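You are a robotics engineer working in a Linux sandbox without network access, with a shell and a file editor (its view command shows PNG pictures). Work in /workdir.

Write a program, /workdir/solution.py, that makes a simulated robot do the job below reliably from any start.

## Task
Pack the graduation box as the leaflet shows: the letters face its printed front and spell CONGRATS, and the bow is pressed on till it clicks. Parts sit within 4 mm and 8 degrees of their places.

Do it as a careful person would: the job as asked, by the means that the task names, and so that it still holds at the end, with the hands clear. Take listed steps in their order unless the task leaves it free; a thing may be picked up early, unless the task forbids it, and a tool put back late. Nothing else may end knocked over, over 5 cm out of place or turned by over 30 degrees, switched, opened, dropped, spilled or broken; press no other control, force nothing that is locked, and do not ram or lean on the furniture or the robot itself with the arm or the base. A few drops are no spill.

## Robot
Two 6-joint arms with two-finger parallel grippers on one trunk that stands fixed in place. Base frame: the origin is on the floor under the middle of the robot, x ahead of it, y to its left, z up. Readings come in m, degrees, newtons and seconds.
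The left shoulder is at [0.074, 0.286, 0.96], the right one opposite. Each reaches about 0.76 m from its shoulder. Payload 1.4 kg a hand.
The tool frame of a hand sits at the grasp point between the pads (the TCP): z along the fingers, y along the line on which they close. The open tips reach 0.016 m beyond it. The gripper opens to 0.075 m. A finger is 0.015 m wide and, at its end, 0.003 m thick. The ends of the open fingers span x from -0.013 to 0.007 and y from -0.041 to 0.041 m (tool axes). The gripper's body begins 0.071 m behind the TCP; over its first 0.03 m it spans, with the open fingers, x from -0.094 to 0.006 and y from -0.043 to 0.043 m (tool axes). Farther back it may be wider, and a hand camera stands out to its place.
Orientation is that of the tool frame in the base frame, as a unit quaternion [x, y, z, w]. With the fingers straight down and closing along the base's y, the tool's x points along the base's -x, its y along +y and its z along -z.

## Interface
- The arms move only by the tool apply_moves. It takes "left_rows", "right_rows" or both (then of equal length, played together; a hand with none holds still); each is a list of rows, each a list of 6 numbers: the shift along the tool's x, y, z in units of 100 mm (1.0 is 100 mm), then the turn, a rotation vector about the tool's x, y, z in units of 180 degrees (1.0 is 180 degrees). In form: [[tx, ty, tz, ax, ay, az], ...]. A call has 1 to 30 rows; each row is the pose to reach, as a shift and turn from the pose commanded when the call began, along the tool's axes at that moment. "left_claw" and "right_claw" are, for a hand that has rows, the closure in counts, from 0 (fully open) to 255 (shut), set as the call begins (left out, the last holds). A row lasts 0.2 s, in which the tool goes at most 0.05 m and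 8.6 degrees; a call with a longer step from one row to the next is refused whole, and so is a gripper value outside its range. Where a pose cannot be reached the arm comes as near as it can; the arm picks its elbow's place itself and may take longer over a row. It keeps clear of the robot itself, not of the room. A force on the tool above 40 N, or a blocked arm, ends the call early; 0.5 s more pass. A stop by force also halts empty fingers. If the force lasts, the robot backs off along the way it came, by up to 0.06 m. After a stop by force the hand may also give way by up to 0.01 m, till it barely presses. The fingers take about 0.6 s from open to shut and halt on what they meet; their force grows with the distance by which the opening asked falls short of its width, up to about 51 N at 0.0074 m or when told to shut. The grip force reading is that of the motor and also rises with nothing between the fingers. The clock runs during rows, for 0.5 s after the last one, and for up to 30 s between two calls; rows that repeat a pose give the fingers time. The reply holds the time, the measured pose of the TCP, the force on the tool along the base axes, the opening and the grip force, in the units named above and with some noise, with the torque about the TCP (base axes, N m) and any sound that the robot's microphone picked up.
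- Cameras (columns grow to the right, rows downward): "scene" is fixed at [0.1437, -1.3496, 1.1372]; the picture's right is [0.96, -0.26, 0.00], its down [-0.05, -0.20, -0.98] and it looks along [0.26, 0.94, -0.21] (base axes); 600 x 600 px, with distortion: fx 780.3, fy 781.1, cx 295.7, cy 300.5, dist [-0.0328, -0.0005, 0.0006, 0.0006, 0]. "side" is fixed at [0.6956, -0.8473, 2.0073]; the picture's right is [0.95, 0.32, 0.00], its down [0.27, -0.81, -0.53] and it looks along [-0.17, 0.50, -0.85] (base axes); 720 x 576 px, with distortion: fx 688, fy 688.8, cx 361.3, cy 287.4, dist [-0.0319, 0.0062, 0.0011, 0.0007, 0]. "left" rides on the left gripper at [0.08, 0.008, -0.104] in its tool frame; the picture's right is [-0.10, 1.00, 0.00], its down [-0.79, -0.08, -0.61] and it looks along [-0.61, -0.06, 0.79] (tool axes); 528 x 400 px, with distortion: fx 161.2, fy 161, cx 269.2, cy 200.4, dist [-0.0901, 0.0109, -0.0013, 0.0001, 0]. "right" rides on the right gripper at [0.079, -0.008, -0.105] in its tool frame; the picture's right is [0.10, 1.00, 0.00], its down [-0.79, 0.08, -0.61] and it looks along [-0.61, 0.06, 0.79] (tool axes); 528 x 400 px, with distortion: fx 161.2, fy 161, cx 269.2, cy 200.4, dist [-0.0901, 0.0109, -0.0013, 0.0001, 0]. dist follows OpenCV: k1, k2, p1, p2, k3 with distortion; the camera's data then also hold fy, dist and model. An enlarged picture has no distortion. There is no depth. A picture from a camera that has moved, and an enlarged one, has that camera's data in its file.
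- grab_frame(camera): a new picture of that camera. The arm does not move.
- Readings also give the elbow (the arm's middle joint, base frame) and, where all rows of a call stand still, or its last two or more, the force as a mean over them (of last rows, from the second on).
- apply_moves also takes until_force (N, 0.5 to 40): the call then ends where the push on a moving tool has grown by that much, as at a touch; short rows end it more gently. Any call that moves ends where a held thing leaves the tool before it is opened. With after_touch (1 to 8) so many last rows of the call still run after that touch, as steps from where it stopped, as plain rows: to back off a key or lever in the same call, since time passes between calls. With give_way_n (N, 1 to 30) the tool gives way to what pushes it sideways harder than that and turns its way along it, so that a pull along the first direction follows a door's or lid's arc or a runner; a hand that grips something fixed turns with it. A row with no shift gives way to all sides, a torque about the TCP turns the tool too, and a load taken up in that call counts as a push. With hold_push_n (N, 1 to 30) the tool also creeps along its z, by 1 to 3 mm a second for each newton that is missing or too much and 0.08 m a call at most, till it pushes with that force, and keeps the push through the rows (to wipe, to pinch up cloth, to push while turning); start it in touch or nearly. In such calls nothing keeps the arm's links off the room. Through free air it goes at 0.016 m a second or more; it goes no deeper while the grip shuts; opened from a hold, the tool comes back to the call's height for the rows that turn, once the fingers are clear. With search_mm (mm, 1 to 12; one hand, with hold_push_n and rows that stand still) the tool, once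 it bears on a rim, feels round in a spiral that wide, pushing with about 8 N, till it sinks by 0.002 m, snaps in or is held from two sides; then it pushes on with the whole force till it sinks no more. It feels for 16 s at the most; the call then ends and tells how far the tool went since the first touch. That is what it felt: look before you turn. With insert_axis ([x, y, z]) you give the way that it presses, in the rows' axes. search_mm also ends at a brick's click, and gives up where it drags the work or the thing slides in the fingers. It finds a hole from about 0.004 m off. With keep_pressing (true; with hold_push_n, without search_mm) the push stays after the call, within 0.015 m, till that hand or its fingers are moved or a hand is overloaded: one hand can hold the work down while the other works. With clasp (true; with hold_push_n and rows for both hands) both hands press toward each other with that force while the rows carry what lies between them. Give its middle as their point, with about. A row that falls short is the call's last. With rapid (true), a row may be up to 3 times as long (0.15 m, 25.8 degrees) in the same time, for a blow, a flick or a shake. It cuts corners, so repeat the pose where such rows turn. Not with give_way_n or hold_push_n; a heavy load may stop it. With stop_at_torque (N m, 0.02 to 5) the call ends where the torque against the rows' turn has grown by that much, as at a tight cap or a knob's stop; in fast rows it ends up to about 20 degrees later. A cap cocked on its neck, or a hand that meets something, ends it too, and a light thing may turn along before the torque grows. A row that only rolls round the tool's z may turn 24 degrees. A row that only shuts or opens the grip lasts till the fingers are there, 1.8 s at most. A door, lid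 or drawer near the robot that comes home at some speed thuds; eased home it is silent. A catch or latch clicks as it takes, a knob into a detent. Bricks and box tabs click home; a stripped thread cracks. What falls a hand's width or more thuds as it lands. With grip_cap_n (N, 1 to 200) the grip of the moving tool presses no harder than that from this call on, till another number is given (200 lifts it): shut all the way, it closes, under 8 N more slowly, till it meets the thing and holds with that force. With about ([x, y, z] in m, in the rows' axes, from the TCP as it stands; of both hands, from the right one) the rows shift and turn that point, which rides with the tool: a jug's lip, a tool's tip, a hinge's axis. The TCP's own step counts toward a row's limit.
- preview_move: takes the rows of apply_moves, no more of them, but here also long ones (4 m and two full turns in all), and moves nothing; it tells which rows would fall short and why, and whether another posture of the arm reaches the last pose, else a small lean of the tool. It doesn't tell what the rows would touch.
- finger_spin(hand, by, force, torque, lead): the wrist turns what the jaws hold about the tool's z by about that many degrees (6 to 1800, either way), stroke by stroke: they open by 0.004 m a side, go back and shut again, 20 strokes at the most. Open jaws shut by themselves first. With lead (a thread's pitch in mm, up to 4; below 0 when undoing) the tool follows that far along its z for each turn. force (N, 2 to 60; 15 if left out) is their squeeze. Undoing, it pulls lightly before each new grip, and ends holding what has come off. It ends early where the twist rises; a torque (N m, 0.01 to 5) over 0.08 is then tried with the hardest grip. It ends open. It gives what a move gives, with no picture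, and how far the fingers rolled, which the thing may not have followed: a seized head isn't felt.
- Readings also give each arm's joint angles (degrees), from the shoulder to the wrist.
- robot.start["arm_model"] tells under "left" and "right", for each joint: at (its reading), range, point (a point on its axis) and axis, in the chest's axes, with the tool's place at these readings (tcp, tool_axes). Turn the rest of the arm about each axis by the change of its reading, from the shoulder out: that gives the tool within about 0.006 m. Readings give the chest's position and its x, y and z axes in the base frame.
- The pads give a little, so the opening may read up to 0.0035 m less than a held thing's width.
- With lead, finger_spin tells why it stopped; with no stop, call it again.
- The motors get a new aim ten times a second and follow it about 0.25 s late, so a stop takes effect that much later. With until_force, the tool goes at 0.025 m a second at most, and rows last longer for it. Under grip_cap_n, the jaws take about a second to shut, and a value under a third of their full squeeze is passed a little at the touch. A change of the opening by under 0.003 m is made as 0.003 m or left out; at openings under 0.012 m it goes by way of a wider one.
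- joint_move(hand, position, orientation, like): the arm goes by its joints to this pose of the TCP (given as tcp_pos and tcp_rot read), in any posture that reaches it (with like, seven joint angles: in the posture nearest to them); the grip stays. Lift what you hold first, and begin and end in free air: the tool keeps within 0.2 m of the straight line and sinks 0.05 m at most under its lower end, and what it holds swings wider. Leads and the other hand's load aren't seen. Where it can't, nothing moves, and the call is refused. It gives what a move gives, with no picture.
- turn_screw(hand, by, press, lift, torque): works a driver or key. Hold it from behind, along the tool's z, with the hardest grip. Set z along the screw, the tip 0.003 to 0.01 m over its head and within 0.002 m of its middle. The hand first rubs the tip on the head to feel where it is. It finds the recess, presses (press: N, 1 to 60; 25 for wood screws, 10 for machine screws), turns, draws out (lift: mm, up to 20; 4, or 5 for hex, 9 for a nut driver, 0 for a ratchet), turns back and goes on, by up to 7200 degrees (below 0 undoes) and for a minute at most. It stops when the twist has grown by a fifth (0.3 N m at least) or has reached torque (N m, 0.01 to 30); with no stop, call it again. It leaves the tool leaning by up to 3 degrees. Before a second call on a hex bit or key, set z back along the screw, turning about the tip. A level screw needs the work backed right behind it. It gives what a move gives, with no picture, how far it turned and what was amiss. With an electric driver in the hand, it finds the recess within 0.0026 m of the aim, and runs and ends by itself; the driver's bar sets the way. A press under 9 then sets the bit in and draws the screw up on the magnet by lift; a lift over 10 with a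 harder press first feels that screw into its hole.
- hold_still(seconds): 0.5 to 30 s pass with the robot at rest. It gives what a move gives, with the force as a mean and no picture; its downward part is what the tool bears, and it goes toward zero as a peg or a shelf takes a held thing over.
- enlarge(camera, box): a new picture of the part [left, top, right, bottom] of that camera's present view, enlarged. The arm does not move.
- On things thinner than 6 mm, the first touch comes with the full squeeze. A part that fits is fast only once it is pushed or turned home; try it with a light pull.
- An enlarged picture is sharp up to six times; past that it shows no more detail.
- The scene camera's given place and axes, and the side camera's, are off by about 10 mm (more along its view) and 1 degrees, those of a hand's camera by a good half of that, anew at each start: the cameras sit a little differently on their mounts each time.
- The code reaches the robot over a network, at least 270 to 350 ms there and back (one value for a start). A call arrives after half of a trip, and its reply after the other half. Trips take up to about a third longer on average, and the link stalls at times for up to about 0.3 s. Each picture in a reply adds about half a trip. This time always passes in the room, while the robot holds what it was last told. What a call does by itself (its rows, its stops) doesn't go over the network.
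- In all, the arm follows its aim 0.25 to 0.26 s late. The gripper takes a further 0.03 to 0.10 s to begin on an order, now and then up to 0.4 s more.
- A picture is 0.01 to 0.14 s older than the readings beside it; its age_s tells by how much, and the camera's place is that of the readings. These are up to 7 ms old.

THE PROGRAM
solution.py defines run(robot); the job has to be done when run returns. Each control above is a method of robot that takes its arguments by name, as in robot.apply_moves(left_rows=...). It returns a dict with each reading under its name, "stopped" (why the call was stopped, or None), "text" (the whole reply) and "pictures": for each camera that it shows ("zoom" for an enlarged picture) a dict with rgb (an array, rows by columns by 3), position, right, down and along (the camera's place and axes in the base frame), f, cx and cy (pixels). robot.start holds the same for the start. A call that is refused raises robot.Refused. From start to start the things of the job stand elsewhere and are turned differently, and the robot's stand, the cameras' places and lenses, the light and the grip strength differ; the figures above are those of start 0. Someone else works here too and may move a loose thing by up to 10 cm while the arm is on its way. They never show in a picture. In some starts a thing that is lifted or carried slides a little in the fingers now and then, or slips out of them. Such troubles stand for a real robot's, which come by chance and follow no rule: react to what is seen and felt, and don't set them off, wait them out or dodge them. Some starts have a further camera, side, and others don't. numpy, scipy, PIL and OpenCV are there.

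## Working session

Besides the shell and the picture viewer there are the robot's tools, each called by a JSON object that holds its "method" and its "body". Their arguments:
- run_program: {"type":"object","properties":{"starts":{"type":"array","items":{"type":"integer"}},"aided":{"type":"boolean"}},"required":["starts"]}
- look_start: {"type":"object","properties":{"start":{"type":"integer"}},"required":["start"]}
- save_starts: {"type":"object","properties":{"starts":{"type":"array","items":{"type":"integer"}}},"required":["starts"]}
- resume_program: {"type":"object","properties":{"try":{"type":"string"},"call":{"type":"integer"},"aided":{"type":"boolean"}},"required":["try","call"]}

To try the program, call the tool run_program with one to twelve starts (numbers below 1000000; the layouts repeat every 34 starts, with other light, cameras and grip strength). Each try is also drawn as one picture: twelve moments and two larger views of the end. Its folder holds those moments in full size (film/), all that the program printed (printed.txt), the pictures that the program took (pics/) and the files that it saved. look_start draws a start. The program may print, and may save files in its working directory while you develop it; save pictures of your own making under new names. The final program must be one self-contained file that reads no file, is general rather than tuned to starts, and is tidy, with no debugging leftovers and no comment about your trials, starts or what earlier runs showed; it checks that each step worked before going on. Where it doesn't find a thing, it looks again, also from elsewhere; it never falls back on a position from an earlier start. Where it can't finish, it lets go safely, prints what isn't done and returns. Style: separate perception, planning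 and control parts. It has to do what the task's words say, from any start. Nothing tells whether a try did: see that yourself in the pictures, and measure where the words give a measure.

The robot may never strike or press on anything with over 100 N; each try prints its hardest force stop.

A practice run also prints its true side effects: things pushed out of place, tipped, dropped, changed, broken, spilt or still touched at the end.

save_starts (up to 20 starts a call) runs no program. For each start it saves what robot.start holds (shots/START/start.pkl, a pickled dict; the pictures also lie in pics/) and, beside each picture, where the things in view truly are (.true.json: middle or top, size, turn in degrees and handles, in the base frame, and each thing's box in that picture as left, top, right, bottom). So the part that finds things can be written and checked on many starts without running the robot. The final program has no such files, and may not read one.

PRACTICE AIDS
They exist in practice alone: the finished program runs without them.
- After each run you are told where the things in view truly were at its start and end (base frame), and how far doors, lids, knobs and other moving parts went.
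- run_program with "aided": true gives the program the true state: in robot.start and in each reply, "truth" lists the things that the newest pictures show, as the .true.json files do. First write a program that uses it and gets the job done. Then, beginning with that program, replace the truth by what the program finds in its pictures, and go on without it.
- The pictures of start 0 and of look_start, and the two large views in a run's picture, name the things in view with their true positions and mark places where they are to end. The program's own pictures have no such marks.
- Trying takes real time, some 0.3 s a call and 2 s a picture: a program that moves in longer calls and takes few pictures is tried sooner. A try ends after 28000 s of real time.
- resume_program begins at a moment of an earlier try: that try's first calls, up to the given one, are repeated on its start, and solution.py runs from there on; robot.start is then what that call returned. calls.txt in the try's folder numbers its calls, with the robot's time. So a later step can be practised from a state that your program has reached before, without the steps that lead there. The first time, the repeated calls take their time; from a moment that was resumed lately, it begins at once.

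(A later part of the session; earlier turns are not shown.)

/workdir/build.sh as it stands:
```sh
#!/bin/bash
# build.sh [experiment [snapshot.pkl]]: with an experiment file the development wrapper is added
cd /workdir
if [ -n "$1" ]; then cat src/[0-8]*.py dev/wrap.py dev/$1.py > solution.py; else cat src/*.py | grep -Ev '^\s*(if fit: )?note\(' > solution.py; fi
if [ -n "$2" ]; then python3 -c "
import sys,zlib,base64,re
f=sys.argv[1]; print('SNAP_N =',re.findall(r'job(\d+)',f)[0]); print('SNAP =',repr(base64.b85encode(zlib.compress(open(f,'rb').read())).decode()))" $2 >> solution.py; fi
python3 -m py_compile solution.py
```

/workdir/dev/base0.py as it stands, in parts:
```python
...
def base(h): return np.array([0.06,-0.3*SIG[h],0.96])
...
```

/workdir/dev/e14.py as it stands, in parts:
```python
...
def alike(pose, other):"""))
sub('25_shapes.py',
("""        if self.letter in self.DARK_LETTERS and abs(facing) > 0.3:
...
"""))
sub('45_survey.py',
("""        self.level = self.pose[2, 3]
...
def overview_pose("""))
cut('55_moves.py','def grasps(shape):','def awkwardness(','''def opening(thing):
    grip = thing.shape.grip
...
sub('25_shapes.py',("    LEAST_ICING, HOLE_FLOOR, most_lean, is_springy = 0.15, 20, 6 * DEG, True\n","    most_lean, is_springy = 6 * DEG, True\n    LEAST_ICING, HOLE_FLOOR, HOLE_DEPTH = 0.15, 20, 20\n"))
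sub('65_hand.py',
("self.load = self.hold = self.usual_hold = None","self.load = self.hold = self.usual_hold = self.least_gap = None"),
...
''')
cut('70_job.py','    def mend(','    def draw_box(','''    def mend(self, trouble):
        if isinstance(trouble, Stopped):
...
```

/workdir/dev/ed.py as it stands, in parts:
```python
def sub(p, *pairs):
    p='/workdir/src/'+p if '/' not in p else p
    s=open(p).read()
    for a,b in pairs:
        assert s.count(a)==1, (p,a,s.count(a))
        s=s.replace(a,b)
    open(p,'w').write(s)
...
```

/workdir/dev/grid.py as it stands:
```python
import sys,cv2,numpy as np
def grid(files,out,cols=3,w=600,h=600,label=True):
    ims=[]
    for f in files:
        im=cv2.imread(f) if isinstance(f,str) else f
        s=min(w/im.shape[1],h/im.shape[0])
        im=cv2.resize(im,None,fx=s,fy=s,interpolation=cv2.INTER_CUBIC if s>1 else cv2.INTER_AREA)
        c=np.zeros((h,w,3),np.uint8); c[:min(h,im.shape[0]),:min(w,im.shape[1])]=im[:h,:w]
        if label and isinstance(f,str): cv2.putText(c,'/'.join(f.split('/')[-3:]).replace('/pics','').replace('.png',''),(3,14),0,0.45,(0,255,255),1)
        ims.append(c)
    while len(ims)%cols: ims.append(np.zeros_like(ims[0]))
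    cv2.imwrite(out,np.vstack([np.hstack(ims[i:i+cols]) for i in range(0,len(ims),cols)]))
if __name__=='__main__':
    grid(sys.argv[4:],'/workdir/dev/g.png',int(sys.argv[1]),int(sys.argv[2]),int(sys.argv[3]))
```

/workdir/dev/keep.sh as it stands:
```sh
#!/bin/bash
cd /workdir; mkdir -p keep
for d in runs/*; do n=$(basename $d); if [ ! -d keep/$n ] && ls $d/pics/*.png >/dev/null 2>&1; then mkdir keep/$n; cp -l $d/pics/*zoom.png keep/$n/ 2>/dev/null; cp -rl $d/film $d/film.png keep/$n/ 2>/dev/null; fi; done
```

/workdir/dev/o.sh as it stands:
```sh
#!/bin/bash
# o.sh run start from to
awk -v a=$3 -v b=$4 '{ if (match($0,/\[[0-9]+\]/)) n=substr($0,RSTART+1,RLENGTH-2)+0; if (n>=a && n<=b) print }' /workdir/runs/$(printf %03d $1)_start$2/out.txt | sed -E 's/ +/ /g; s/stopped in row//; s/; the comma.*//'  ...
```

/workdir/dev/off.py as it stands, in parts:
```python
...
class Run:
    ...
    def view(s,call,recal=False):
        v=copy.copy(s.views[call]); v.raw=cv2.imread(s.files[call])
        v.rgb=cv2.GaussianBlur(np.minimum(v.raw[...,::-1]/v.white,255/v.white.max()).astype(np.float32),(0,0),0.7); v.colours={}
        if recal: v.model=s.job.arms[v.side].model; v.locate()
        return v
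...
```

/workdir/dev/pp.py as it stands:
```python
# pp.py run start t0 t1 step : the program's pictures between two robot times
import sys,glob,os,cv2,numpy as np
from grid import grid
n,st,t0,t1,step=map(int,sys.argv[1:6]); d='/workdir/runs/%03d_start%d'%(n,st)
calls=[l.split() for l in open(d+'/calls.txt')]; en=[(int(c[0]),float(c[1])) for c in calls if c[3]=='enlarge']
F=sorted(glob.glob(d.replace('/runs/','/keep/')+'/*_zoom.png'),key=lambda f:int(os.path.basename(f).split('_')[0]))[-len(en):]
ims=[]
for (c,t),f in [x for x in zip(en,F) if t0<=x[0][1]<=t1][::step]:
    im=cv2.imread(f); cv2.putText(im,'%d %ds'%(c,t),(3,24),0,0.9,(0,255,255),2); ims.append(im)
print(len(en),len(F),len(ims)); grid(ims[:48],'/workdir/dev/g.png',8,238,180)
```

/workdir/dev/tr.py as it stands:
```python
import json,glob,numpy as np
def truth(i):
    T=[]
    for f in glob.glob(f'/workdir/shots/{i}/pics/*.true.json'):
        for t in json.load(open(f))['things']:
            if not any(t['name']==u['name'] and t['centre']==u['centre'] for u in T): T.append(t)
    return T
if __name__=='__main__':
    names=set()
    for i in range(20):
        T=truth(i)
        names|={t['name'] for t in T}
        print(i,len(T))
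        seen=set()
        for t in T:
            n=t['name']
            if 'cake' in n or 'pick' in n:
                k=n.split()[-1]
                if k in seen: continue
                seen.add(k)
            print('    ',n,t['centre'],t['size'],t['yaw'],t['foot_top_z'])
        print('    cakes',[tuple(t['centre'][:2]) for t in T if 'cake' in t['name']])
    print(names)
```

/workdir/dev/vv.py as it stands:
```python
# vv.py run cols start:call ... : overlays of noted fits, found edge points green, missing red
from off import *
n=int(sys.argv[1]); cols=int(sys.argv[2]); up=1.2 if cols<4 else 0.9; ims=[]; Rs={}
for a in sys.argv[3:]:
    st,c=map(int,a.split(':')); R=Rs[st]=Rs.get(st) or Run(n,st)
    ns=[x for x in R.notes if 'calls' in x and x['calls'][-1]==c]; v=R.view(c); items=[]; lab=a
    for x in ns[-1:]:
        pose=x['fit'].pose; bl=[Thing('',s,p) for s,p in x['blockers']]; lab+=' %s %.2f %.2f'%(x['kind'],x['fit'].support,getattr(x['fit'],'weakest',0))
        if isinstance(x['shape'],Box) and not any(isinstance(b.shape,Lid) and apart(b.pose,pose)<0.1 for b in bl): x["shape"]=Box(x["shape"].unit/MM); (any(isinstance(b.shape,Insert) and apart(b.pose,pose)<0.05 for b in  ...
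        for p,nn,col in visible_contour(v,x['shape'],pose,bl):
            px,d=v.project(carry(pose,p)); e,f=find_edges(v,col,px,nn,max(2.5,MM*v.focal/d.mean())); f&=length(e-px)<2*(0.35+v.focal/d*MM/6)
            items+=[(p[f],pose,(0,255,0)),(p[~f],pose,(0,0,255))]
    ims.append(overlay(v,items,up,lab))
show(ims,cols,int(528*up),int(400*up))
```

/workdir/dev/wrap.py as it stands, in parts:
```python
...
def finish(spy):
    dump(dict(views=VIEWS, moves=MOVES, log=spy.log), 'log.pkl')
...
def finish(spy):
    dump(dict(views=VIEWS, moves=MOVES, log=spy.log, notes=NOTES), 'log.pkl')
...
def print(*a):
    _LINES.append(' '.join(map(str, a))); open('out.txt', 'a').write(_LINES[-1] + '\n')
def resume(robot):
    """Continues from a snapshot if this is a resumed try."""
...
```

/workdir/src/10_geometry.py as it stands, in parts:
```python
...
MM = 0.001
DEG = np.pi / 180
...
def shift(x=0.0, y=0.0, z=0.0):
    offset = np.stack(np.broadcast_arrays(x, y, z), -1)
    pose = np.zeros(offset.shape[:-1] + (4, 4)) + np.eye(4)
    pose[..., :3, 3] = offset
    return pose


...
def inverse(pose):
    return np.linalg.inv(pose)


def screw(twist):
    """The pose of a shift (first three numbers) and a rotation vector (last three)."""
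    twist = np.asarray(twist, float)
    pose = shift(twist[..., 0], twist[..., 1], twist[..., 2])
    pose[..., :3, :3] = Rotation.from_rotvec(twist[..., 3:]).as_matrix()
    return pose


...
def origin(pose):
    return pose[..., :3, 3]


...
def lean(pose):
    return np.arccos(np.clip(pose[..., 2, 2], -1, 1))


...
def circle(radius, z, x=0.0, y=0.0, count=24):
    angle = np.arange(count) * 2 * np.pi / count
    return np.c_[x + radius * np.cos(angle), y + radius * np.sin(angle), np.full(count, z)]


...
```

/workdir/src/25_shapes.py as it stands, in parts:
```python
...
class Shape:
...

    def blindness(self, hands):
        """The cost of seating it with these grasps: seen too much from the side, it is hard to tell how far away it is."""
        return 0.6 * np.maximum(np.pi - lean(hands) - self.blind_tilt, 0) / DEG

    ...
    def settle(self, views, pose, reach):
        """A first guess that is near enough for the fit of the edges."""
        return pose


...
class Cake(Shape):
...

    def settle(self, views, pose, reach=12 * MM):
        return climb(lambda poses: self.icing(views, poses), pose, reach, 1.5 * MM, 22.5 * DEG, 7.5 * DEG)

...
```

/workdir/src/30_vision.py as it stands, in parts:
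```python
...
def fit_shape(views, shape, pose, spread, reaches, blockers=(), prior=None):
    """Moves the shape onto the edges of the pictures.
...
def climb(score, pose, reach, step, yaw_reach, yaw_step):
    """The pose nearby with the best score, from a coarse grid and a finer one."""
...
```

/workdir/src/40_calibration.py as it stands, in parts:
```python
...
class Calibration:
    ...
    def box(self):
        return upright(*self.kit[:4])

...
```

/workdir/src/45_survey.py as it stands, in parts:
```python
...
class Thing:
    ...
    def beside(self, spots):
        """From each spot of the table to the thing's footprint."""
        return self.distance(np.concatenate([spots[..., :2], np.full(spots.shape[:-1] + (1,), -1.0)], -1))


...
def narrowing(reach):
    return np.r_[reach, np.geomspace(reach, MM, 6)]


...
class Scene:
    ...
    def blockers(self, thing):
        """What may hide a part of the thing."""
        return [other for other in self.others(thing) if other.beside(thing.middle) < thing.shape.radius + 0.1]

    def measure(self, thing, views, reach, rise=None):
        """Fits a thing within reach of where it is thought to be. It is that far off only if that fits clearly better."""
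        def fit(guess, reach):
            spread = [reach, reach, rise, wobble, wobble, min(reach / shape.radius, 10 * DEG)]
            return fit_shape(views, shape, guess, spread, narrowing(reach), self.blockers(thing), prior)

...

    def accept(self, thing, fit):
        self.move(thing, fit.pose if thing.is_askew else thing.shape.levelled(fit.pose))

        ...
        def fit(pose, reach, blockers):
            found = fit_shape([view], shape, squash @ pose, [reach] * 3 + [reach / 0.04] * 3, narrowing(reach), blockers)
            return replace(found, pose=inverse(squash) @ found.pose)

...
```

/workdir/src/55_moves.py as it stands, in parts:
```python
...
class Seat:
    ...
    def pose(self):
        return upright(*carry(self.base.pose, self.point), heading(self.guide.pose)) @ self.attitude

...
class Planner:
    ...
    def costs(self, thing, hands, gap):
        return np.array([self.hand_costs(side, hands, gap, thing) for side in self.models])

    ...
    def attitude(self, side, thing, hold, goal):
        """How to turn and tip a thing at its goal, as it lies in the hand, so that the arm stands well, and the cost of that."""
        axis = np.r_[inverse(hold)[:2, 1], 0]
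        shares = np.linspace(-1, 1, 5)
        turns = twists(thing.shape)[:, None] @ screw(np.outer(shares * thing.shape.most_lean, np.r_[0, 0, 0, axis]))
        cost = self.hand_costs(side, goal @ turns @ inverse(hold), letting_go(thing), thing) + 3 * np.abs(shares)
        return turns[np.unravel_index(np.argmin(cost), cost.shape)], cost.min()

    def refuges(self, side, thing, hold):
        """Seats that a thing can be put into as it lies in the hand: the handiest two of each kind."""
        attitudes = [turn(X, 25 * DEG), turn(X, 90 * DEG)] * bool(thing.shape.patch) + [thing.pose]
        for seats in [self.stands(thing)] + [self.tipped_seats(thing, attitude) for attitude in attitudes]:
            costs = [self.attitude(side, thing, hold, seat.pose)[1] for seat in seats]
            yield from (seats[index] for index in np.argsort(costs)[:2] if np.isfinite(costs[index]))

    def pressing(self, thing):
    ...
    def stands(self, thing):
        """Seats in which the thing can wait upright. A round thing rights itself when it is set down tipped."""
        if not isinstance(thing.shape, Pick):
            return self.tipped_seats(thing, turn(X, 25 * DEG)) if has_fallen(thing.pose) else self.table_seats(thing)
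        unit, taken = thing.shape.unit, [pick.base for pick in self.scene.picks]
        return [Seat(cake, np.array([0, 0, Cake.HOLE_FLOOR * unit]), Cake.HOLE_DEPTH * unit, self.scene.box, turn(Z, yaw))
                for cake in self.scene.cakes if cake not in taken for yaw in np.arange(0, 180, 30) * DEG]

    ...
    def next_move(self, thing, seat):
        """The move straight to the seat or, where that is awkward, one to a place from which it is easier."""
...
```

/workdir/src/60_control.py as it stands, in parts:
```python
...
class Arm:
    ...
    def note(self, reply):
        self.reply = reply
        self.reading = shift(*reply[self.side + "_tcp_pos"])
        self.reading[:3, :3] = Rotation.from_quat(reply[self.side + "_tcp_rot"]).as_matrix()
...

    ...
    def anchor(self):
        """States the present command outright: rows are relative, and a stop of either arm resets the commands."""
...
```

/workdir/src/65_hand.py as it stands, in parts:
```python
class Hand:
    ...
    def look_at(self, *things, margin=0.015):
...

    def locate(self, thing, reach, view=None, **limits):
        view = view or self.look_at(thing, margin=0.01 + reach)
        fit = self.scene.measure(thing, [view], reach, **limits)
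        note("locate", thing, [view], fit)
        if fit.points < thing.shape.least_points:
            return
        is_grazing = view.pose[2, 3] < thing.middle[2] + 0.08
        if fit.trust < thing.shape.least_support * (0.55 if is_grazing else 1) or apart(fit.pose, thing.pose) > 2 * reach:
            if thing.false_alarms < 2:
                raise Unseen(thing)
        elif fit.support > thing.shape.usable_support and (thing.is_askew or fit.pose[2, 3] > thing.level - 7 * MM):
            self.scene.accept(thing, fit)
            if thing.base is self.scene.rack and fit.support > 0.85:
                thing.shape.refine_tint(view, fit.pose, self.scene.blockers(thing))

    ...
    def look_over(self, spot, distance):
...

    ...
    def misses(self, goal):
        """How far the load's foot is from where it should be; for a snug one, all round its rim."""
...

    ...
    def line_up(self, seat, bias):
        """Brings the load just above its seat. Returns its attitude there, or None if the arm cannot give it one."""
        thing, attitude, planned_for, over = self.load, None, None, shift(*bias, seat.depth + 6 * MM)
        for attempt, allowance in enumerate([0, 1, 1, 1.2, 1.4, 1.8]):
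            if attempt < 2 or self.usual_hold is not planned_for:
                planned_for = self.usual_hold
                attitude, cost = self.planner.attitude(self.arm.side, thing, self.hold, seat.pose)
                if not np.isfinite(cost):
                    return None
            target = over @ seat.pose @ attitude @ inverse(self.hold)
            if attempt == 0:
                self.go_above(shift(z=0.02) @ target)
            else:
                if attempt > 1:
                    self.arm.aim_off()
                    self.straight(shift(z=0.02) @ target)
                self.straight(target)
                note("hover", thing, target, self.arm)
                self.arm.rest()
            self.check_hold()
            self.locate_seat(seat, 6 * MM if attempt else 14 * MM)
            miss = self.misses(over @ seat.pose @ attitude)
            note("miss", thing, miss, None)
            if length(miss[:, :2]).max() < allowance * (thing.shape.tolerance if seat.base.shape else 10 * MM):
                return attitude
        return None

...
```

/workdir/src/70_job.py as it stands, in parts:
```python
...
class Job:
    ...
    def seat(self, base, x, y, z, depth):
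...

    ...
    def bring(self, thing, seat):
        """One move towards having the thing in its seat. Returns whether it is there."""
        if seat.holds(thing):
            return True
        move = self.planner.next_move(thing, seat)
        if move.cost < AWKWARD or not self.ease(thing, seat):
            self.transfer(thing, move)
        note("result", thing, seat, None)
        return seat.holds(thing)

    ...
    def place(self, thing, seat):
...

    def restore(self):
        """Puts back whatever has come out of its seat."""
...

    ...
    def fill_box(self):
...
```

```bash
cd /workdir/dev; ./o.sh 86 92 636 700 130 | grep -v hover; python3 vv.py 86 3 92:635 92:643 92:650; cat off.py; sed -n '1,/^class Fit/p' ../src/30_vision.py | sed -n '/^def total/,/^class View/p;/^def find_edges/,/^@dataclass/p'; grep -n "def colour" -A12 ../src/30_vision.py
```

```text
[642] again box sup 0.97 n 228 d -4.0 -5.6 0.6 | -0.0 0.0 -0.3 | truth 2.0 1.4 -0.1 yaw -89.3
[643] sees chocolate sup 0.32 n 191 d 5.5 2.8 -0.6 | -0.6 0.1 4.7 | truth 4.1 4.4 3.4 yaw -17.3
[649] seen chocolate cake ['0.91/326/21', '0.46/105/110', '0.49/59/80', '0.50/28/173'] 21
[650] again chocolate sup 0.86 n 217 d -1.4 0.5 3.2 | -0.2 -0.2 0.2 | truth 1.0 4.0 10.8 yaw 21.4
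[655] hold pick C sup 0.90 n 119 d -0.3 0.1 -0.1 | -0.1 0.8 -0.4 | truth 2.4 0.1 -0.3 yaw 88.6
[656] locate chocolate sup 0.85 n 228 d -1.6 0.6 2.1 | 0.0 0.0 0.0 | truth 0.9 3.9 9.7 yaw 21.3
[657] locate chocolate sup 0.83 n 230 d -0.2 0.0 0.2 | 0.1 0.2 -0.0 | truth 0.8 3.9 9.9 yaw 21.3
[657] miss pick C max 10.1 z 145.9 145.9
[660] hold pick C sup 0.96 n 121 d -1.2 0.5 -0.2 | 0.5 2.7 -0.3 | truth 2.0 1.0 -1.3 yaw 89.3
[661] locate chocolate sup 0.81 n 230 d -1.8 -0.4 -1.1 | -1.5 0.9 -0.9 | truth -0.5 4.2 8.5 yaw 20.6
[662] locate chocolate sup 0.80 n 232 d -0.2 -0.0 0.2 | -0.0 0.0 -0.0 | truth -0.6 4.3 8.7 yaw 20.6
[662] miss pick C max 1.0 z 1.3 1.3
[663] seated pick C err 2.8 0.3 6.2 | 0.1 -0.8 0.2 gap 26.7 grip 10.6 F 2.0 2.0 -0.2 J3 72
[665] hold pick C sup 0.96 n 120 d -1.1 0.5 -0.3 | 0.4 3.2 0.6 | truth 1.2 0.9 -0.9 yaw 89.6
[665] locate chocolate sup 0.82 n 128 d 0.6 0.6 -2.2 | 1.0 0.1 0.6 | truth -0.1 4.2 6.2 yaw 21.2
[665] miss pick C max 3.0 z 8.3 8.3
[670] hold pick C sup 0.89 n 120 d -1.1 0.4 -0.3 | 0.3 2.9 0.6 | truth 1.4 0.9 -0.8 yaw 89.5
[671] locate chocolate sup 0.80 n 210 d -0.3 -0.0 1.8 | 0.1 0.2 -0.2 | truth -0.2 4.3 8.5 yaw 21.0
[672] locate chocolate sup 0.81 n 241 d -0.1 -0.4 0.6 | -0.7 -0.5 -0.4 | truth -0.4 4.2 8.9 yaw 20.5
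[672] miss pick C max 0.6 z 16.2 16.2
[675] hold pick C sup 0.85 n 119 d -1.1 0.6 -0.2 | 0.6 2.4 0.4 | truth 1.9 1.2 -1.1 yaw 89.8
[676] locate chocolate sup 0.81 n 226 d -0.1 -0.0 -0.2 | -0.1 0.2 -0.2 | truth -0.4 4.2 8.7 yaw 20.4
[677] locate chocolate sup 0.80 n 230 d -0.2 -0.1 0.2 | -0.1 -0.0 -0.1 | truth -0.6 4.2 8.8 yaw 20.2
[677] miss pick C max 1.5 z 1.1 1.1
[681] hold pick C sup 0.93 n 122 d -2.3 0.3 -0.4 | 0.1 5.7 0.4 | truth 1.5 1.0 -1.1 yaw 89.6
[682] locate chocolate sup 0.81 n 225 d 0.1 0.2 -0.3 | 0.1 0.1 0.1 | truth -0.5 4.4 8.6 yaw 20.4
[683] locate chocolate sup 0.81 n 229 d -0.1 -0.1 0.1 | -0.2 -0.1 -0.1 | truth -0.6 4.4 8.7 yaw 20.3
[683] miss pick C max 0.9 z 0.4 0.4
[684] seated pick C err 2.1 -0.9 7.5 | 0.0 -1.2 0.1 gap 26.7 grip 9.6 F 2.6 2.0 1.0 J3 78
[686] hold pick C sup 0.93 n 119 d -3.0 0.7 -0.4 | 0.8 6.4 0.1 | truth 1.6 0.6 -1.0 yaw 89.3
[686] locate chocolate sup 0.81 n 132 d 0.0 0.5 -1.5 | 0.7 -0.5 0.1 | truth 0.2 3.6 7.3 yaw 21.3
[686] miss pick C max 2.8 z 9.1 9.1
[691] hold pick C sup 0.93 n 120 d -1.7 0.6 -0.3 | 0.6 3.9 0.9 | truth 2.5 0.9 -1.0 yaw 89.7
[692] locate chocolate sup 0.82 n 204 d 0.1 0.3 1.6 | 0.0 0.6 -0.3 | truth 0.7 3.9 8.9 yaw 21.1
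[693] locate chocolate sup 0.80 n 243 d -0.0 0.0 0.2 | 0.0 -0.2 -0.0 | truth 0.6 3.9 9.1 yaw 21.0
[693] miss pick C max 2.2 z 20.0 20.0
[696] hold pick C sup 0.98 n 120 d -0.1 0.1 0.1 | 0.2 -0.0 0.3 | truth 1.6 0.3 -1.4 yaw -89.9
[697] locate chocolate sup 0.80 n 226 d 0.3 -0.5 -0.7 | -0.2 -0.1 -0.1 | truth 0.8 3.5 8.4 yaw 20.9
[698] locate chocolate sup 0.82 n 229 d -0.1 -0.2 0.2 | -0.4 -0.1 -0.2 | truth 0.7 3.4 8.5 yaw 20.7
[698] miss pick C max 2.0 z 1.0 1.0
# offline helpers: loads the current sources and a run's views
import glob,os,sys,numpy as np,cv2,copy,time
exec(''.join(open(f).read() for f in sorted(glob.glob('/workdir/src/[0-8]*.py')))+open('/workdir/dev/wrap.py').read())
sys.path.insert(0,'/workdir/dev'); os.system('/workdir/dev/keep.sh')
from grid import grid
from tr import truth
np.set_printoptions(precision=3,suppress=True,linewidth=170)
def rundir(n,st): return '/workdir/runs/%03d_start%d'%(n,st)
class Run:
    def __init__(s,n,st):
        s.d=rundir(n,st); s.st=st; L=undump(s.d+'/log.pkl'); s.views={v.call:v for v in L['views']}; s.moves=L['moves']; s.log=L['log']; s.notes=L.get('notes')
        s.files=sorted([f for f in glob.glob(s.d.replace('/runs/','/keep/')+'/*_zoom.png')],key=lambda f:int(os.path.basename(f).split('_')[0]))
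        s.files=dict(zip(sorted(s.views),s.files[-len(s.views):]))
        s.job=undump(s.d+'/job.pkl') if os.path.exists(s.d+'/job.pkl') else None
    def view(s,call,recal=False):
        v=copy.copy(s.views[call]); v.raw=cv2.imread(s.files[call])
        v.rgb=cv2.GaussianBlur(np.minimum(v.raw[...,::-1]/v.white,255/v.white.max()).astype(np.float32),(0,0),0.7); v.colours={}
        if recal: v.model=s.job.arms[v.side].model; v.locate()
        return v
def overlay(v,items,up=1.2,label=None):
    im=cv2.resize(v.raw,None,fx=up,fy=up,interpolation=cv2.INTER_CUBIC)
    for it in items:
        shape,pose=it[:2]; col=it[2] if len(it)>2 else (0,0,255)
        for p,n,c in (visible_contour(v,shape,pose,()) if hasattr(shape,'contour') else [(shape,0,0)]):
            for q in v.project(carry(pose,p))[0]:
                if abs(q).max()<3000: cv2.circle(im,tuple(np.round((q+0.5)*up*4-2).astype(int)),3,col,-1,cv2.LINE_AA,2)
    cv2.putText(im,label or '%d %s'%(v.call,v.side),(3,14),0,0.5,(0,255,255),1)
    return im
def show(ims,cols=3,w=634,h=479): grid(ims,'/workdir/dev/g.png',cols,w,h)
SETS=sorted([(22,15),(22,17),(22,3),(22,14),(21,1),(21,7)]+[(24,i) for i in (0,2,4,5,6,8,9,10,11,12)],key=lambda x:x[1])
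def survey(n,st):
    R=Run(n,st); return R,[R.view(v.call,True) for v in R.job.views],R.job.calibration
def survey(n,st):
    R=Run(n,st); f=sorted(glob.glob(R.d+'/job*.pkl'),key=os.path.getmtime)[0]; R.job=undump(f); return R,[R.view(c,True) for c in getattr(R.job,'survey_calls',None) or [v.call for v in R.job.views]],R.job.calibration
del print
def find_edges(view, colour, pixels, normals, reach):
    """Along each normal, the place within reach (pixels) where the colour ends, and if there is one."""
    steps = np.arange(-np.ceil(reach) - 3, np.ceil(reach) + 4)
    profile = sample(view.colour(colour), pixels[:, None] + steps[:, None] * normals[:, None])
    fall = (profile[:, :-6] + profile[:, 1:-5] + profile[:, 2:-4]
            - profile[:, 4:-2] - profile[:, 5:-1] - profile[:, 6:]) / 3
    fall = np.minimum(length(fall), 0.5 + 0.1 * length(fall)) if fall.ndim == 3 else fall
    best = np.argmax(fall - 0.25 * (steps[3:-3] / reach) ** 2, 1)
    offset = steps[3:-3][best]
    steps = np.arange(-3.5, 3.6, 0.5)
    colours = sample(view.rgb, pixels[:, None] + (offset[:, None] + steps)[..., None] * normals[:, None])
    contrast = colours[:, :3].mean(1) - colours[:, -3:].mean(1)
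    slope = np.maximum(-np.diff(np.einsum("ntc,nc->nt", colours, contrast), axis=1), 0)
    slope = np.maximum(slope - 0.4 * slope.max(1, keepdims=True), 0) + 1e-12
    offset = offset + slope @ (steps[:-1] + 0.25) / slope.sum(1)
    return pixels + offset[:, None] * normals, fall[np.arange(len(best)), best] > 0.35


@dataclass
61:    def colour(self, name):
62-        """For each pixel, how well it matches a named colour or a given (r, g, b)."""
63-        if name not in self.colours:
64-            self.colours[name] = (COLOURS[name](self.rgb) if name in COLOURS else likeness(self.rgb, name)).astype(np.float32)
65-        return self.colours[name]
66-
67-    def contains(self, pixels):
68-        return np.all((pixels > 3) & (pixels < self.size - 4), -1)
69-
70-    def mask(self, solids, grow):
71-        mask = np.zeros(self.rgb.shape[:2], np.uint8)
72-        for solid in solids:
73-            pixels = np.clip(self.project(solid)[0], -4000, 4000)
```

View /workdir/dev/g.png

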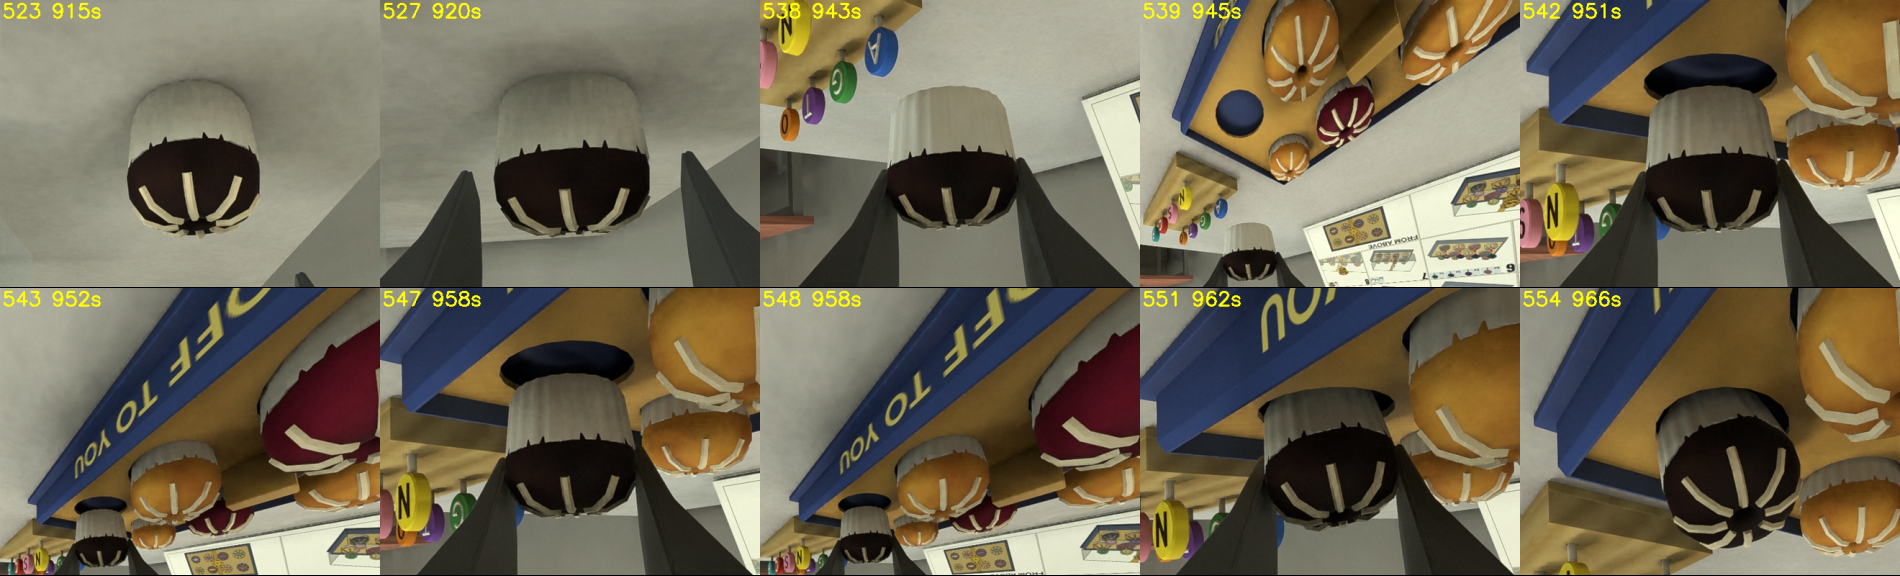

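```bash
cd /workdir/dev; sed -i 's/grid(ims\[:48\],\x27\/workdir\/dev\/g.png\x27,8,238,180)/grid(ims[:48],\x27\/workdir\/dev\/g.png\x27,*((8,238,180) if len(ims)>15 else (5,380,288)))/' pp.py; python3 pp.py 84 92 915 968 1
```

```text
468 468 10
```

View /workdir/dev/g.png

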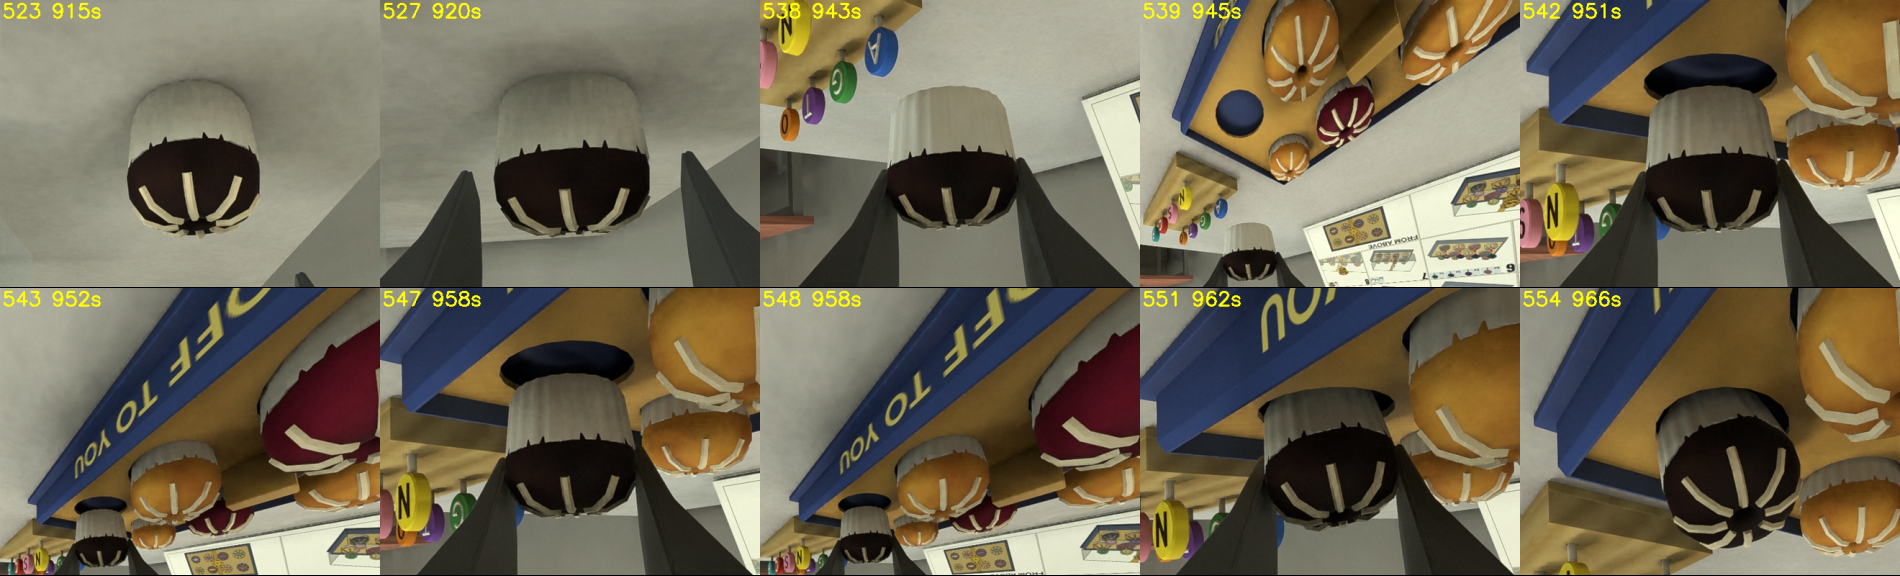

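```bash
cd /workdir/dev; grep -n "def has_fallen" -A3 ../src/*.py; grep -n "def attitudes" -A8 ../src/*.py; cat > tip.py <<'E'
from off import *
def tipped(view,shape,pose,blockers):
    mid=shift(z=20*shape.unit); out=[]
    for a in np.arange(0,360,60)*DEG:
        g=pose@mid@screw(np.r_[0,0,3*MM,18*DEG*np.cos(a),18*DEG*np.sin(a),0])@inverse(mid)
        g=shape.settle([view],g,5*MM)
        out.append(fit_shape([view],shape,g,[6*MM]*3+[12*DEG]*3,narrowing(4*MM),blockers))
    return max(out,key=lambda f:f.support)
rows=[]
for n,st in [(86,92),(85,92),(85,56)]+[(82,s) for s in (63,65,66,68,70,72,74,90)]:
    R=Run(n,st); N=[x for x in R.notes if 'fit' in x or x['kind']=='seated']
    for i,x in enumerate(N):
        if 'fit' in x and 'cake' in x['name'] and (x['kind']=='locate' and N[i-2]['kind']=='seated' and N[i-1]['name']==x['name'] or n==86 and x['calls'][0] in (635,643)):
            v=R.view(x['calls'][0]); B=[Thing('b',s,p) for s,p in x['blockers']]; B=[b for b in B if b.beside(origin(x['before']))<.12]
            t0=time.time(); f=tipped(v,x['shape'],x['before'],B)
            rows.append((x['fit'].support,x['fit'].trust,f.support,lean(f.pose)/DEG,x['truth'] and x['truth']['tilt'],n,st,x['calls'][0],x['name'],time.time()-t0))
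rows.sort(key=lambda r:r[0]-r[2])
for r in rows[:14]: print('%.2f %.2f tip %.2f lean %.0f true %s'%r[:5],r[5:])
print(len(rows),np.percentile([r[1] for r in rows],[0,5,10,25,50]))
E
python3 tip.py
```

```text
../src/10_geometry.py:104:def has_fallen(pose):
../src/10_geometry.py-105-    return lean(pose) > 40 * DEG
../src/10_geometry.py-106-
../src/10_geometry.py-107-
../src/10_geometry.py:150:def attitudes(spins):
../src/10_geometry.py-151-    """Turns that point the z axis all round the sphere, each with these spins about it."""
../src/10_geometry.py-152-    return np.array([turn(Z, yaw) @ turn(X, tilt) @ turn(Z, spin) for tilt in np.arange(0, 181, 30) * DEG for spin in spins
../src/10_geometry.py-153-                     for yaw in np.linspace(0, 2 * np.pi, 1 + int(13.5 * np.sin(tilt)), endpoint=False)])
../src/10_geometry.py-154-
../src/10_geometry.py-155-
../src/10_geometry.py-156-def part_above(solid, heights):
../src/10_geometry.py-157-    """The part of a convex solid that lies above a plane, given the heights of its corners over that plane."""
../src/10_geometry.py-158-    above, below = lattice(np.flatnonzero(heights > 0), np.flatnonzero(heights <= 0)).T
0.32 0.32 tip 0.85 lean 21 true 21 (86, 92, 643, 'chocolate cake', 0.37004756927490234)
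0.26 0.26 tip 0.78 lean 21 true 21 (86, 92, 635, 'chocolate cake', 0.48101377487182617)
0.60 0.60 tip 0.69 lean 5 true 0 (82, 90, 529, 'lemon cake', 0.3211021423339844)
0.69 0.69 tip 0.78 lean 3 true 0 (85, 56, 492, 'red velvet cake', 0.3537144660949707)
0.59 0.59 tip 0.67 lean 5 true 0 (82, 65, 394, 'lemon cake', 0.3180978298187256)
0.68 0.68 tip 0.75 lean 3 true 0 (82, 90, 498, 'red velvet cake', 0.3088560104370117)
0.66 0.66 tip 0.73 lean 3 true 0 (82, 63, 455, 'lemon cake', 0.352675199508667)
0.67 0.67 tip 0.74 lean 2 true 0 (82, 90, 148, 'lemon cake', 0.29107141494750977)
0.55 0.55 tip 0.61 lean 2 true 0 (82, 72, 187, 'lemon cake', 0.24907636642456055)
0.76 0.76 tip 0.81 lean 2 true 0 (85, 56, 301, 'chocolate cake', 0.2609720230102539)
0.64 0.64 tip 0.70 lean 3 true 0 (82, 90, 465, 'lemon cake', 0.2945573329925537)
0.64 0.64 tip 0.69 lean 5 true 0 (82, 68, 523, 'lemon cake', 0.31699156761169434)
0.71 0.71 tip 0.77 lean 3 true 0 (82, 68, 406, 'lemon cake', 0.2607898712158203)
0.68 0.68 tip 0.73 lean 4 true 0 (82, 72, 367, 'lemon cake', 0.3821749687194824)
95 [0.258 0.597 0.628 0.663 0.718]
```

```bash
cd /workdir/dev; python3 - <<'E'
from ed import *
sub('25_shapes.py',
('''    def blindness(self, hands):
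        """The cost of seating it with these grasps''','''    def cocked(self, pose):
        """Poses in which it may be caught on the rim of its seat."""
        return []

    def blindness(self, hands):
        """The cost of seating it with these grasps'''),
('''    def settle(self, views, pose, reach=12 * MM):
        return climb(lambda poses: self.icing''','''    def cocked(self, pose):
        return pose @ shift(z=23 * self.unit) @ screw(np.pad(circle(18 * DEG, 0)[::4], ((0, 0), (3, 0)))) @ shift(z=-20 * self.unit)

    def settle(self, views, pose, reach=12 * MM):
        return climb(lambda poses: self.icing'''))
sub('45_survey.py',
('''    def accept(self, thing, fit):''','''    def measure_cocked(self, thing, view, level_fit):
        """The fit of a thing that is caught on the rim of its seat, if that is clearly better than the level one."""
        shape, spread = thing.shape, [6 * MM] * 3 + [12 * DEG] * 3
        fits = [fit_shape([view], shape, shape.settle([view], pose, 5 * MM), spread, narrowing(4 * MM), self.blockers(thing))
                for pose in shape.cocked(thing.pose)]
        fits = [fit for fit in fits if fit.support > max(0.55, level_fit.support + 0.15) and lean(fit.pose) > 10 * DEG]
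        return max(fits, key=lambda fit: fit.support, default=None)

    def accept(self, thing, fit):'''))
sub('65_hand.py',
('''        is_grazing = view.pose''','''        cocked = thing.base and fit.support < 0.6 and self.scene.measure_cocked(thing, view, fit)
        if cocked:
            note("cocked", thing, [view], cocked)
            fit, thing.is_askew, thing.base = cocked, True, None
            self.scene.accept(thing, fit)
        is_grazing = view.pose'''),
('''            miss = self.misses(over @ seat.pose @ attitude)
''','''            if isinstance(seat.base.shape, Cake) and not seat.base.base:
                return None
            miss = self.misses(over @ seat.pose @ attitude)
'''))
sub('55_moves.py',
('''        """Seats that a thing can be put into as it lies in the hand: the handiest two of each kind."""''',
 '''        """Seats that a thing can be put into as it lies in the hand: a few handy ones of each kind, best on different bases."""'''),
('''            costs = [self.attitude(side, thing, hold, seat.pose)[1] for seat in seats]
            yield from (seats[index] for index in np.argsort(costs)[:2] if np.isfinite(costs[index]))
''','''            costs = np.array([self.attitude(side, thing, hold, seat.pose)[1] for seat in seats])
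            for _ in range(4 if np.isfinite(costs).any() else 0):
                best = seats[np.argmin(costs)]
                yield best
                costs += [5 * (seat.base is best.base) for seat in seats]
'''),
('for cake in self.scene.cakes if cake not in taken for yaw','for cake in self.scene.cakes if cake.base and cake not in taken for yaw'))
sub('70_job.py',
('''            return True
        move = self.planner.next_move(thing, seat)''','''            return True
        if thing not in self.seats:
            self.restore()
        move = self.planner.next_move(thing, seat)'''))
E
grep -n "def circle" -A4 ../src/10_geometry.py; grep -n "def screw" -A8 ../src/10_geometry.py; cat x12.py; cat x13.py
```

```text
140:def circle(radius, z, x=0.0, y=0.0, count=24):
141-    angle = np.arange(count) * 2 * np.pi / count
142-    return np.c_[x + radius * np.cos(angle), y + radius * np.sin(angle), np.full(count, z)]
143-
144-
72:def screw(twist):
73-    """The pose of a shift (first three numbers) and a rotation vector (last three)."""
74-    twist = np.asarray(twist, float)
75-    pose = shift(twist[..., 0], twist[..., 1], twist[..., 2])
76-    pose[..., :3, :3] = Rotation.from_rotvec(twist[..., 3:]).as_matrix()
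77-    return pose
78-
79-
80-def unscrew(pose):
def run(robot):
    import traceback
    try:
        spy, job = resume(robot); sc = job.scene; rng = np.random.default_rng(int(sc.table * 1e6))
        if not hasattr(job, 'drops'):
            T = list(rng.choice(sc.cakes, 3, replace=False)) + list(rng.choice(sc.picks, 3, replace=False)) + [t for t in (sc.bow, sc.lid, sc.insert) if rng.random() < 0.6]
            job.drops = {t: ('rise' if rng.random() < 0.5 else 'go', rng.random()) for t in T}
        glide = Hand.glide
        def glide2(self, poses, stride=0.03, **o):
            kind, u = job.drops.get(self.load, (None, 0)); arm = self.arm
            if kind == 'rise' or kind == 'go' and apart(poses[0], poses[-1]) > 0.08:
                t = self.load; del job.drops[t]; t.trail += list(origin(poses @ self.hold))
                claw = [e[2][arm.side + '_claw'] for e in spy.log if arm.side + '_claw' in e[2]][-1]
                J = arm.paced(arm.model.joints(poses)[1:], stride); n = max(2, len(J) - 3) if kind == 'rise' else max(2, int(len(J) * (0.2 + 0.7 * u * u)))
                arm.follow(J[:n]); arm.follow(J[n - 1:n + 2], free=False, **arm.jaws(arm.gap + 0.012)); arm.anchor()
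                arm.send([arm.command] * 3, **{arm.side + '_claw': claw}); tr = _truth(spy, t)
                print('[%d] DROP' % spy.n, t.name, kind, tr and tr['tilt']); _b.print('drop', t.name[:6], tr and tr['tilt'], end='; ')
                return self.moved('the held thing left the tool')
            return glide(self, poses, stride, **o)
        Hand.glide = glide2
        job.pack(); job.stand_clear(); _b.print('DONE')
    except Trouble as e: _b.print('TROUBLE', e)
    except Exception as e: print(traceback.format_exc()); _b.print('CRASH', repr(e)[:100])
    finally: finish(_b._SPY)
def run(robot):
    import traceback
    try:
        spy, job = resume(robot); sc = job.scene; rng = np.random.default_rng(int(sc.table * 1e6))
        if not hasattr(job, 'drops'):
            T = list(rng.choice(sc.cakes, 2, replace=False)) + list(rng.choice(sc.picks, 4, replace=False)) + [sc.bow]
            job.drops = {t: ('rise' if rng.random() < 0.5 else 'next', rng.random()) for t in T}
        glide = Hand.glide
        def glide2(self, poses, stride=0.03, **o):
            kind, u = job.drops.get(self.load, (None, 0)); arm = self.arm
            if kind == 'next': job.drops[self.load] = 'go', u
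            if kind in ('rise', 'go'):
                t = self.load; del job.drops[t]; t.trail += list(origin(poses @ self.hold))
                claw = [e[2][arm.side + '_claw'] for e in spy.log if arm.side + '_claw' in e[2]][-1]
                J = arm.paced(arm.model.joints(poses)[1:], stride); n = max(2, len(J) - 3) if apart(poses[0], poses[-1]) < 0.1 else max(2, int(len(J) * (0.1 + 0.2 * u)))
                arm.follow(J[:n]); arm.follow(J[n - 1:n + 2], free=False, **arm.jaws(arm.gap + 0.012)); arm.anchor()
                arm.send([arm.command] * 3, **{arm.side + '_claw': claw}); tr = _truth(spy, t)
                print('[%d] DROP' % spy.n, t.name, kind, tr and tr['tilt']); _b.print('drop', t.name[:6], tr and tr['tilt'], end='; ')
                return self.moved('the held thing left the tool')
            return glide(self, poses, stride, **o)
        Hand.glide = glide2
        job.pack(); job.stand_clear(); _b.print('DONE')
    except Trouble as e: _b.print('TROUBLE', e)
    except Exception as e: print(traceback.format_exc()); _b.print('CRASH', repr(e)[:100])
    finally: finish(_b._SPY)
```

```bash
cd /workdir; cat > dev/x14.py <<'E'
def run(robot):
    import traceback
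    try:
        spy, job = resume(robot)
        sc = job.scene; h = job.hands[job.active]
        last = [c for c in sc.cakes if c not in job.cakes][0]
        v = h.look_at(last, margin=0.017); f = sc.measure(last, [v], 7 * MM); c = sc.measure_cocked(last, v, f)
        _b.print('at release %.2f' % f.support, c and (c.support, lean(c.pose) / DEG))
        for arm in job.arms.values(): arm.command = arm.motors + arm.lag; arm.anchor()
        h.look_over(origin(sc.box.pose), 0.28); h.locate(sc.box, 14 * MM)
        for cake in job.cakes: h.locate(cake, 6 * MM, rise=0.1 * MM)
        job.fill_box()
        job.place(sc.picks[0], job.seat(job.cakes[0], 0, 0, Cake.HOLE_FLOOR, Cake.HOLE_DEPTH)); _b.print('DONE')
    except Trouble as e: _b.print('TROUBLE', e)
    except Exception as e: print(traceback.format_exc()); _b.print('CRASH', repr(e)[:100])
    finally: finish(_b._SPY)
E
./build.sh x14 runs/085_start92/job602.pkl
```

```text
(no output)
```

{"method": "resume_program", "body": {"try": "runs/084_start92", "call": 554, "aided": true}}

```text
start 92: the program ran to its end; ended at 1168 s after 129 calls; force stops 0; side effects: none; picture: runs/087_start92/film.png
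truly, at the start (base frame, m): graduation gift box middle [0.654, 0.072, 0.756], turned -88.0 degrees; card insert middle [0.716, -0.241, 0.761], turned 86.0 degrees; chocolate bite cake middle [0.688, 0.631, 0.763], turned 38.0 degrees; lemon bite cake middle [0.454, 0.578, 0.763], turned -160.0 degrees; red velvet bite cake middle [0.503, 0.049, 0.763], turned 100.0 degrees; lemon bite cake middle [0.473, 0.303, 0.763], turned -34.0 degrees; lemon bite cake middle [0.467, 0.417, 0.763], turned -114.0 degrees; red velvet bite cake middle [0.554, 0.385, 0.763], turned -76.0 degrees; lemon bite cake middle [0.512, 0.208, 0.763], turned 16.0 degrees; chocolate bite cake middle [0.511, 0.499, 0.763], turned 69.0 degrees; red letter pick middle [0.485, -0.218, 0.775], turned -89.0 degrees; orange letter pick middle [0.537, -0.266, 0.775], turned -89.0 degrees; yellow letter pick middle [0.483, -0.12, 0.775], turned -89.0 degrees; green letter pick middle [0.535, -0.168, 0.775], turned -89.0 degrees; teal letter pick middle [0.486, -0.267, 0.775], turned -89.0 degrees; blue letter pick middle [0.534, -0.119, 0.775], turned -89.0 degrees
truly, at the end (base frame, m): graduation gift box middle [0.518, 0.075, 0.756], turned -88.0 degrees; card insert middle [0.518, 0.075, 0.765], turned 92.0 degrees; chocolate bite cake middle [0.488, -0.015, 0.767], turned -20.0 degrees; lemon bite cake middle [0.548, 0.106, 0.767], turned 160.0 degrees; red velvet bite cake middle [0.551, 0.046, 0.767], turned 70.0 degrees; lemon bite cake middle [0.554, -0.012, 0.767], turned -65.0 degrees; lemon bite cake middle [0.482, 0.161, 0.767], turned -155.0 degrees; red velvet bite cake middle [0.483, 0.103, 0.767], turned -155.0 degrees; lemon bite cake middle [0.487, 0.045, 0.767], turned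 -6.0 degrees; chocolate bite cake middle [0.546, 0.164, 0.767], turned 27.0 degrees; red letter pick middle [0.545, 0.164, 0.793], turned -88.0 degrees; orange letter pick middle [0.538, -0.266, 0.775], turned -89.0 degrees; yellow letter pick middle [0.483, -0.12, 0.775], turned -89.0 degrees; green letter pick middle [0.535, -0.168, 0.775], turned -89.0 degrees; teal letter pick middle [0.487, -0.267, 0.775], turned -89.0 degrees; blue letter pick middle [0.534, -0.119, 0.775], turned -89.0 degrees
at release 0.40 (np.float64(0.7719298245614035), np.float64(20.4509765854013))
DONE
```

```bash
cd /workdir; cp keep/final_081.py solution.py; cd dev; ./keep.sh; ./o.sh 87 92 616 900 120 | grep -E '==|cocked|result|LOST|miss|STOP'
```

```text
== pick C right tilt 24 cost 6.2 
[636] cocked chocolate sup 0.79 n 265 d 2.7 -5.7 7.3 | -21.3 -0.7 -1.8 | truth -0.3 4.8 8.9 yaw 21.3
[641] miss pick C max 2.3 z 37.6 37.6
[646] miss pick C max 1.2 z 1.8 1.8
[649] miss pick C max 0.7 z -0.1 -0.1
[652] miss pick C max 1.0 z 0.8 0.8
[655] result pick C 117.4 -63.1 0.5 yaw 31.1 False
== chocolate cake right tilt 36 cost 1.8 lean 21 hand 21 -> box lean 0
[676] miss chocolate max 2.4 z 41.8 41.8
[680] miss chocolate max 2.2 z 0.4 0.4
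[683] miss chocolate max 3.5 z -0.2 -0.2
[686] result chocolate 0.9 -0.4 -0.8 yaw 0.0 True
== pick C left tilt 20 cost 2.6 
[705] miss pick C max 1.2 z 19.8 19.8
[710] miss pick C max 1.5 z -3.1 -3.1
[716] miss pick C max 2.4 z 2.5 2.5
[722] miss pick C max 1.2 z -0.0 -0.0
[725] miss pick C max 1.4 z 3.9 3.9
[728] miss pick C max 0.2 z 2.8 2.8
[731] result pick C -0.1 -1.3 0.4 yaw -0.2 True
```

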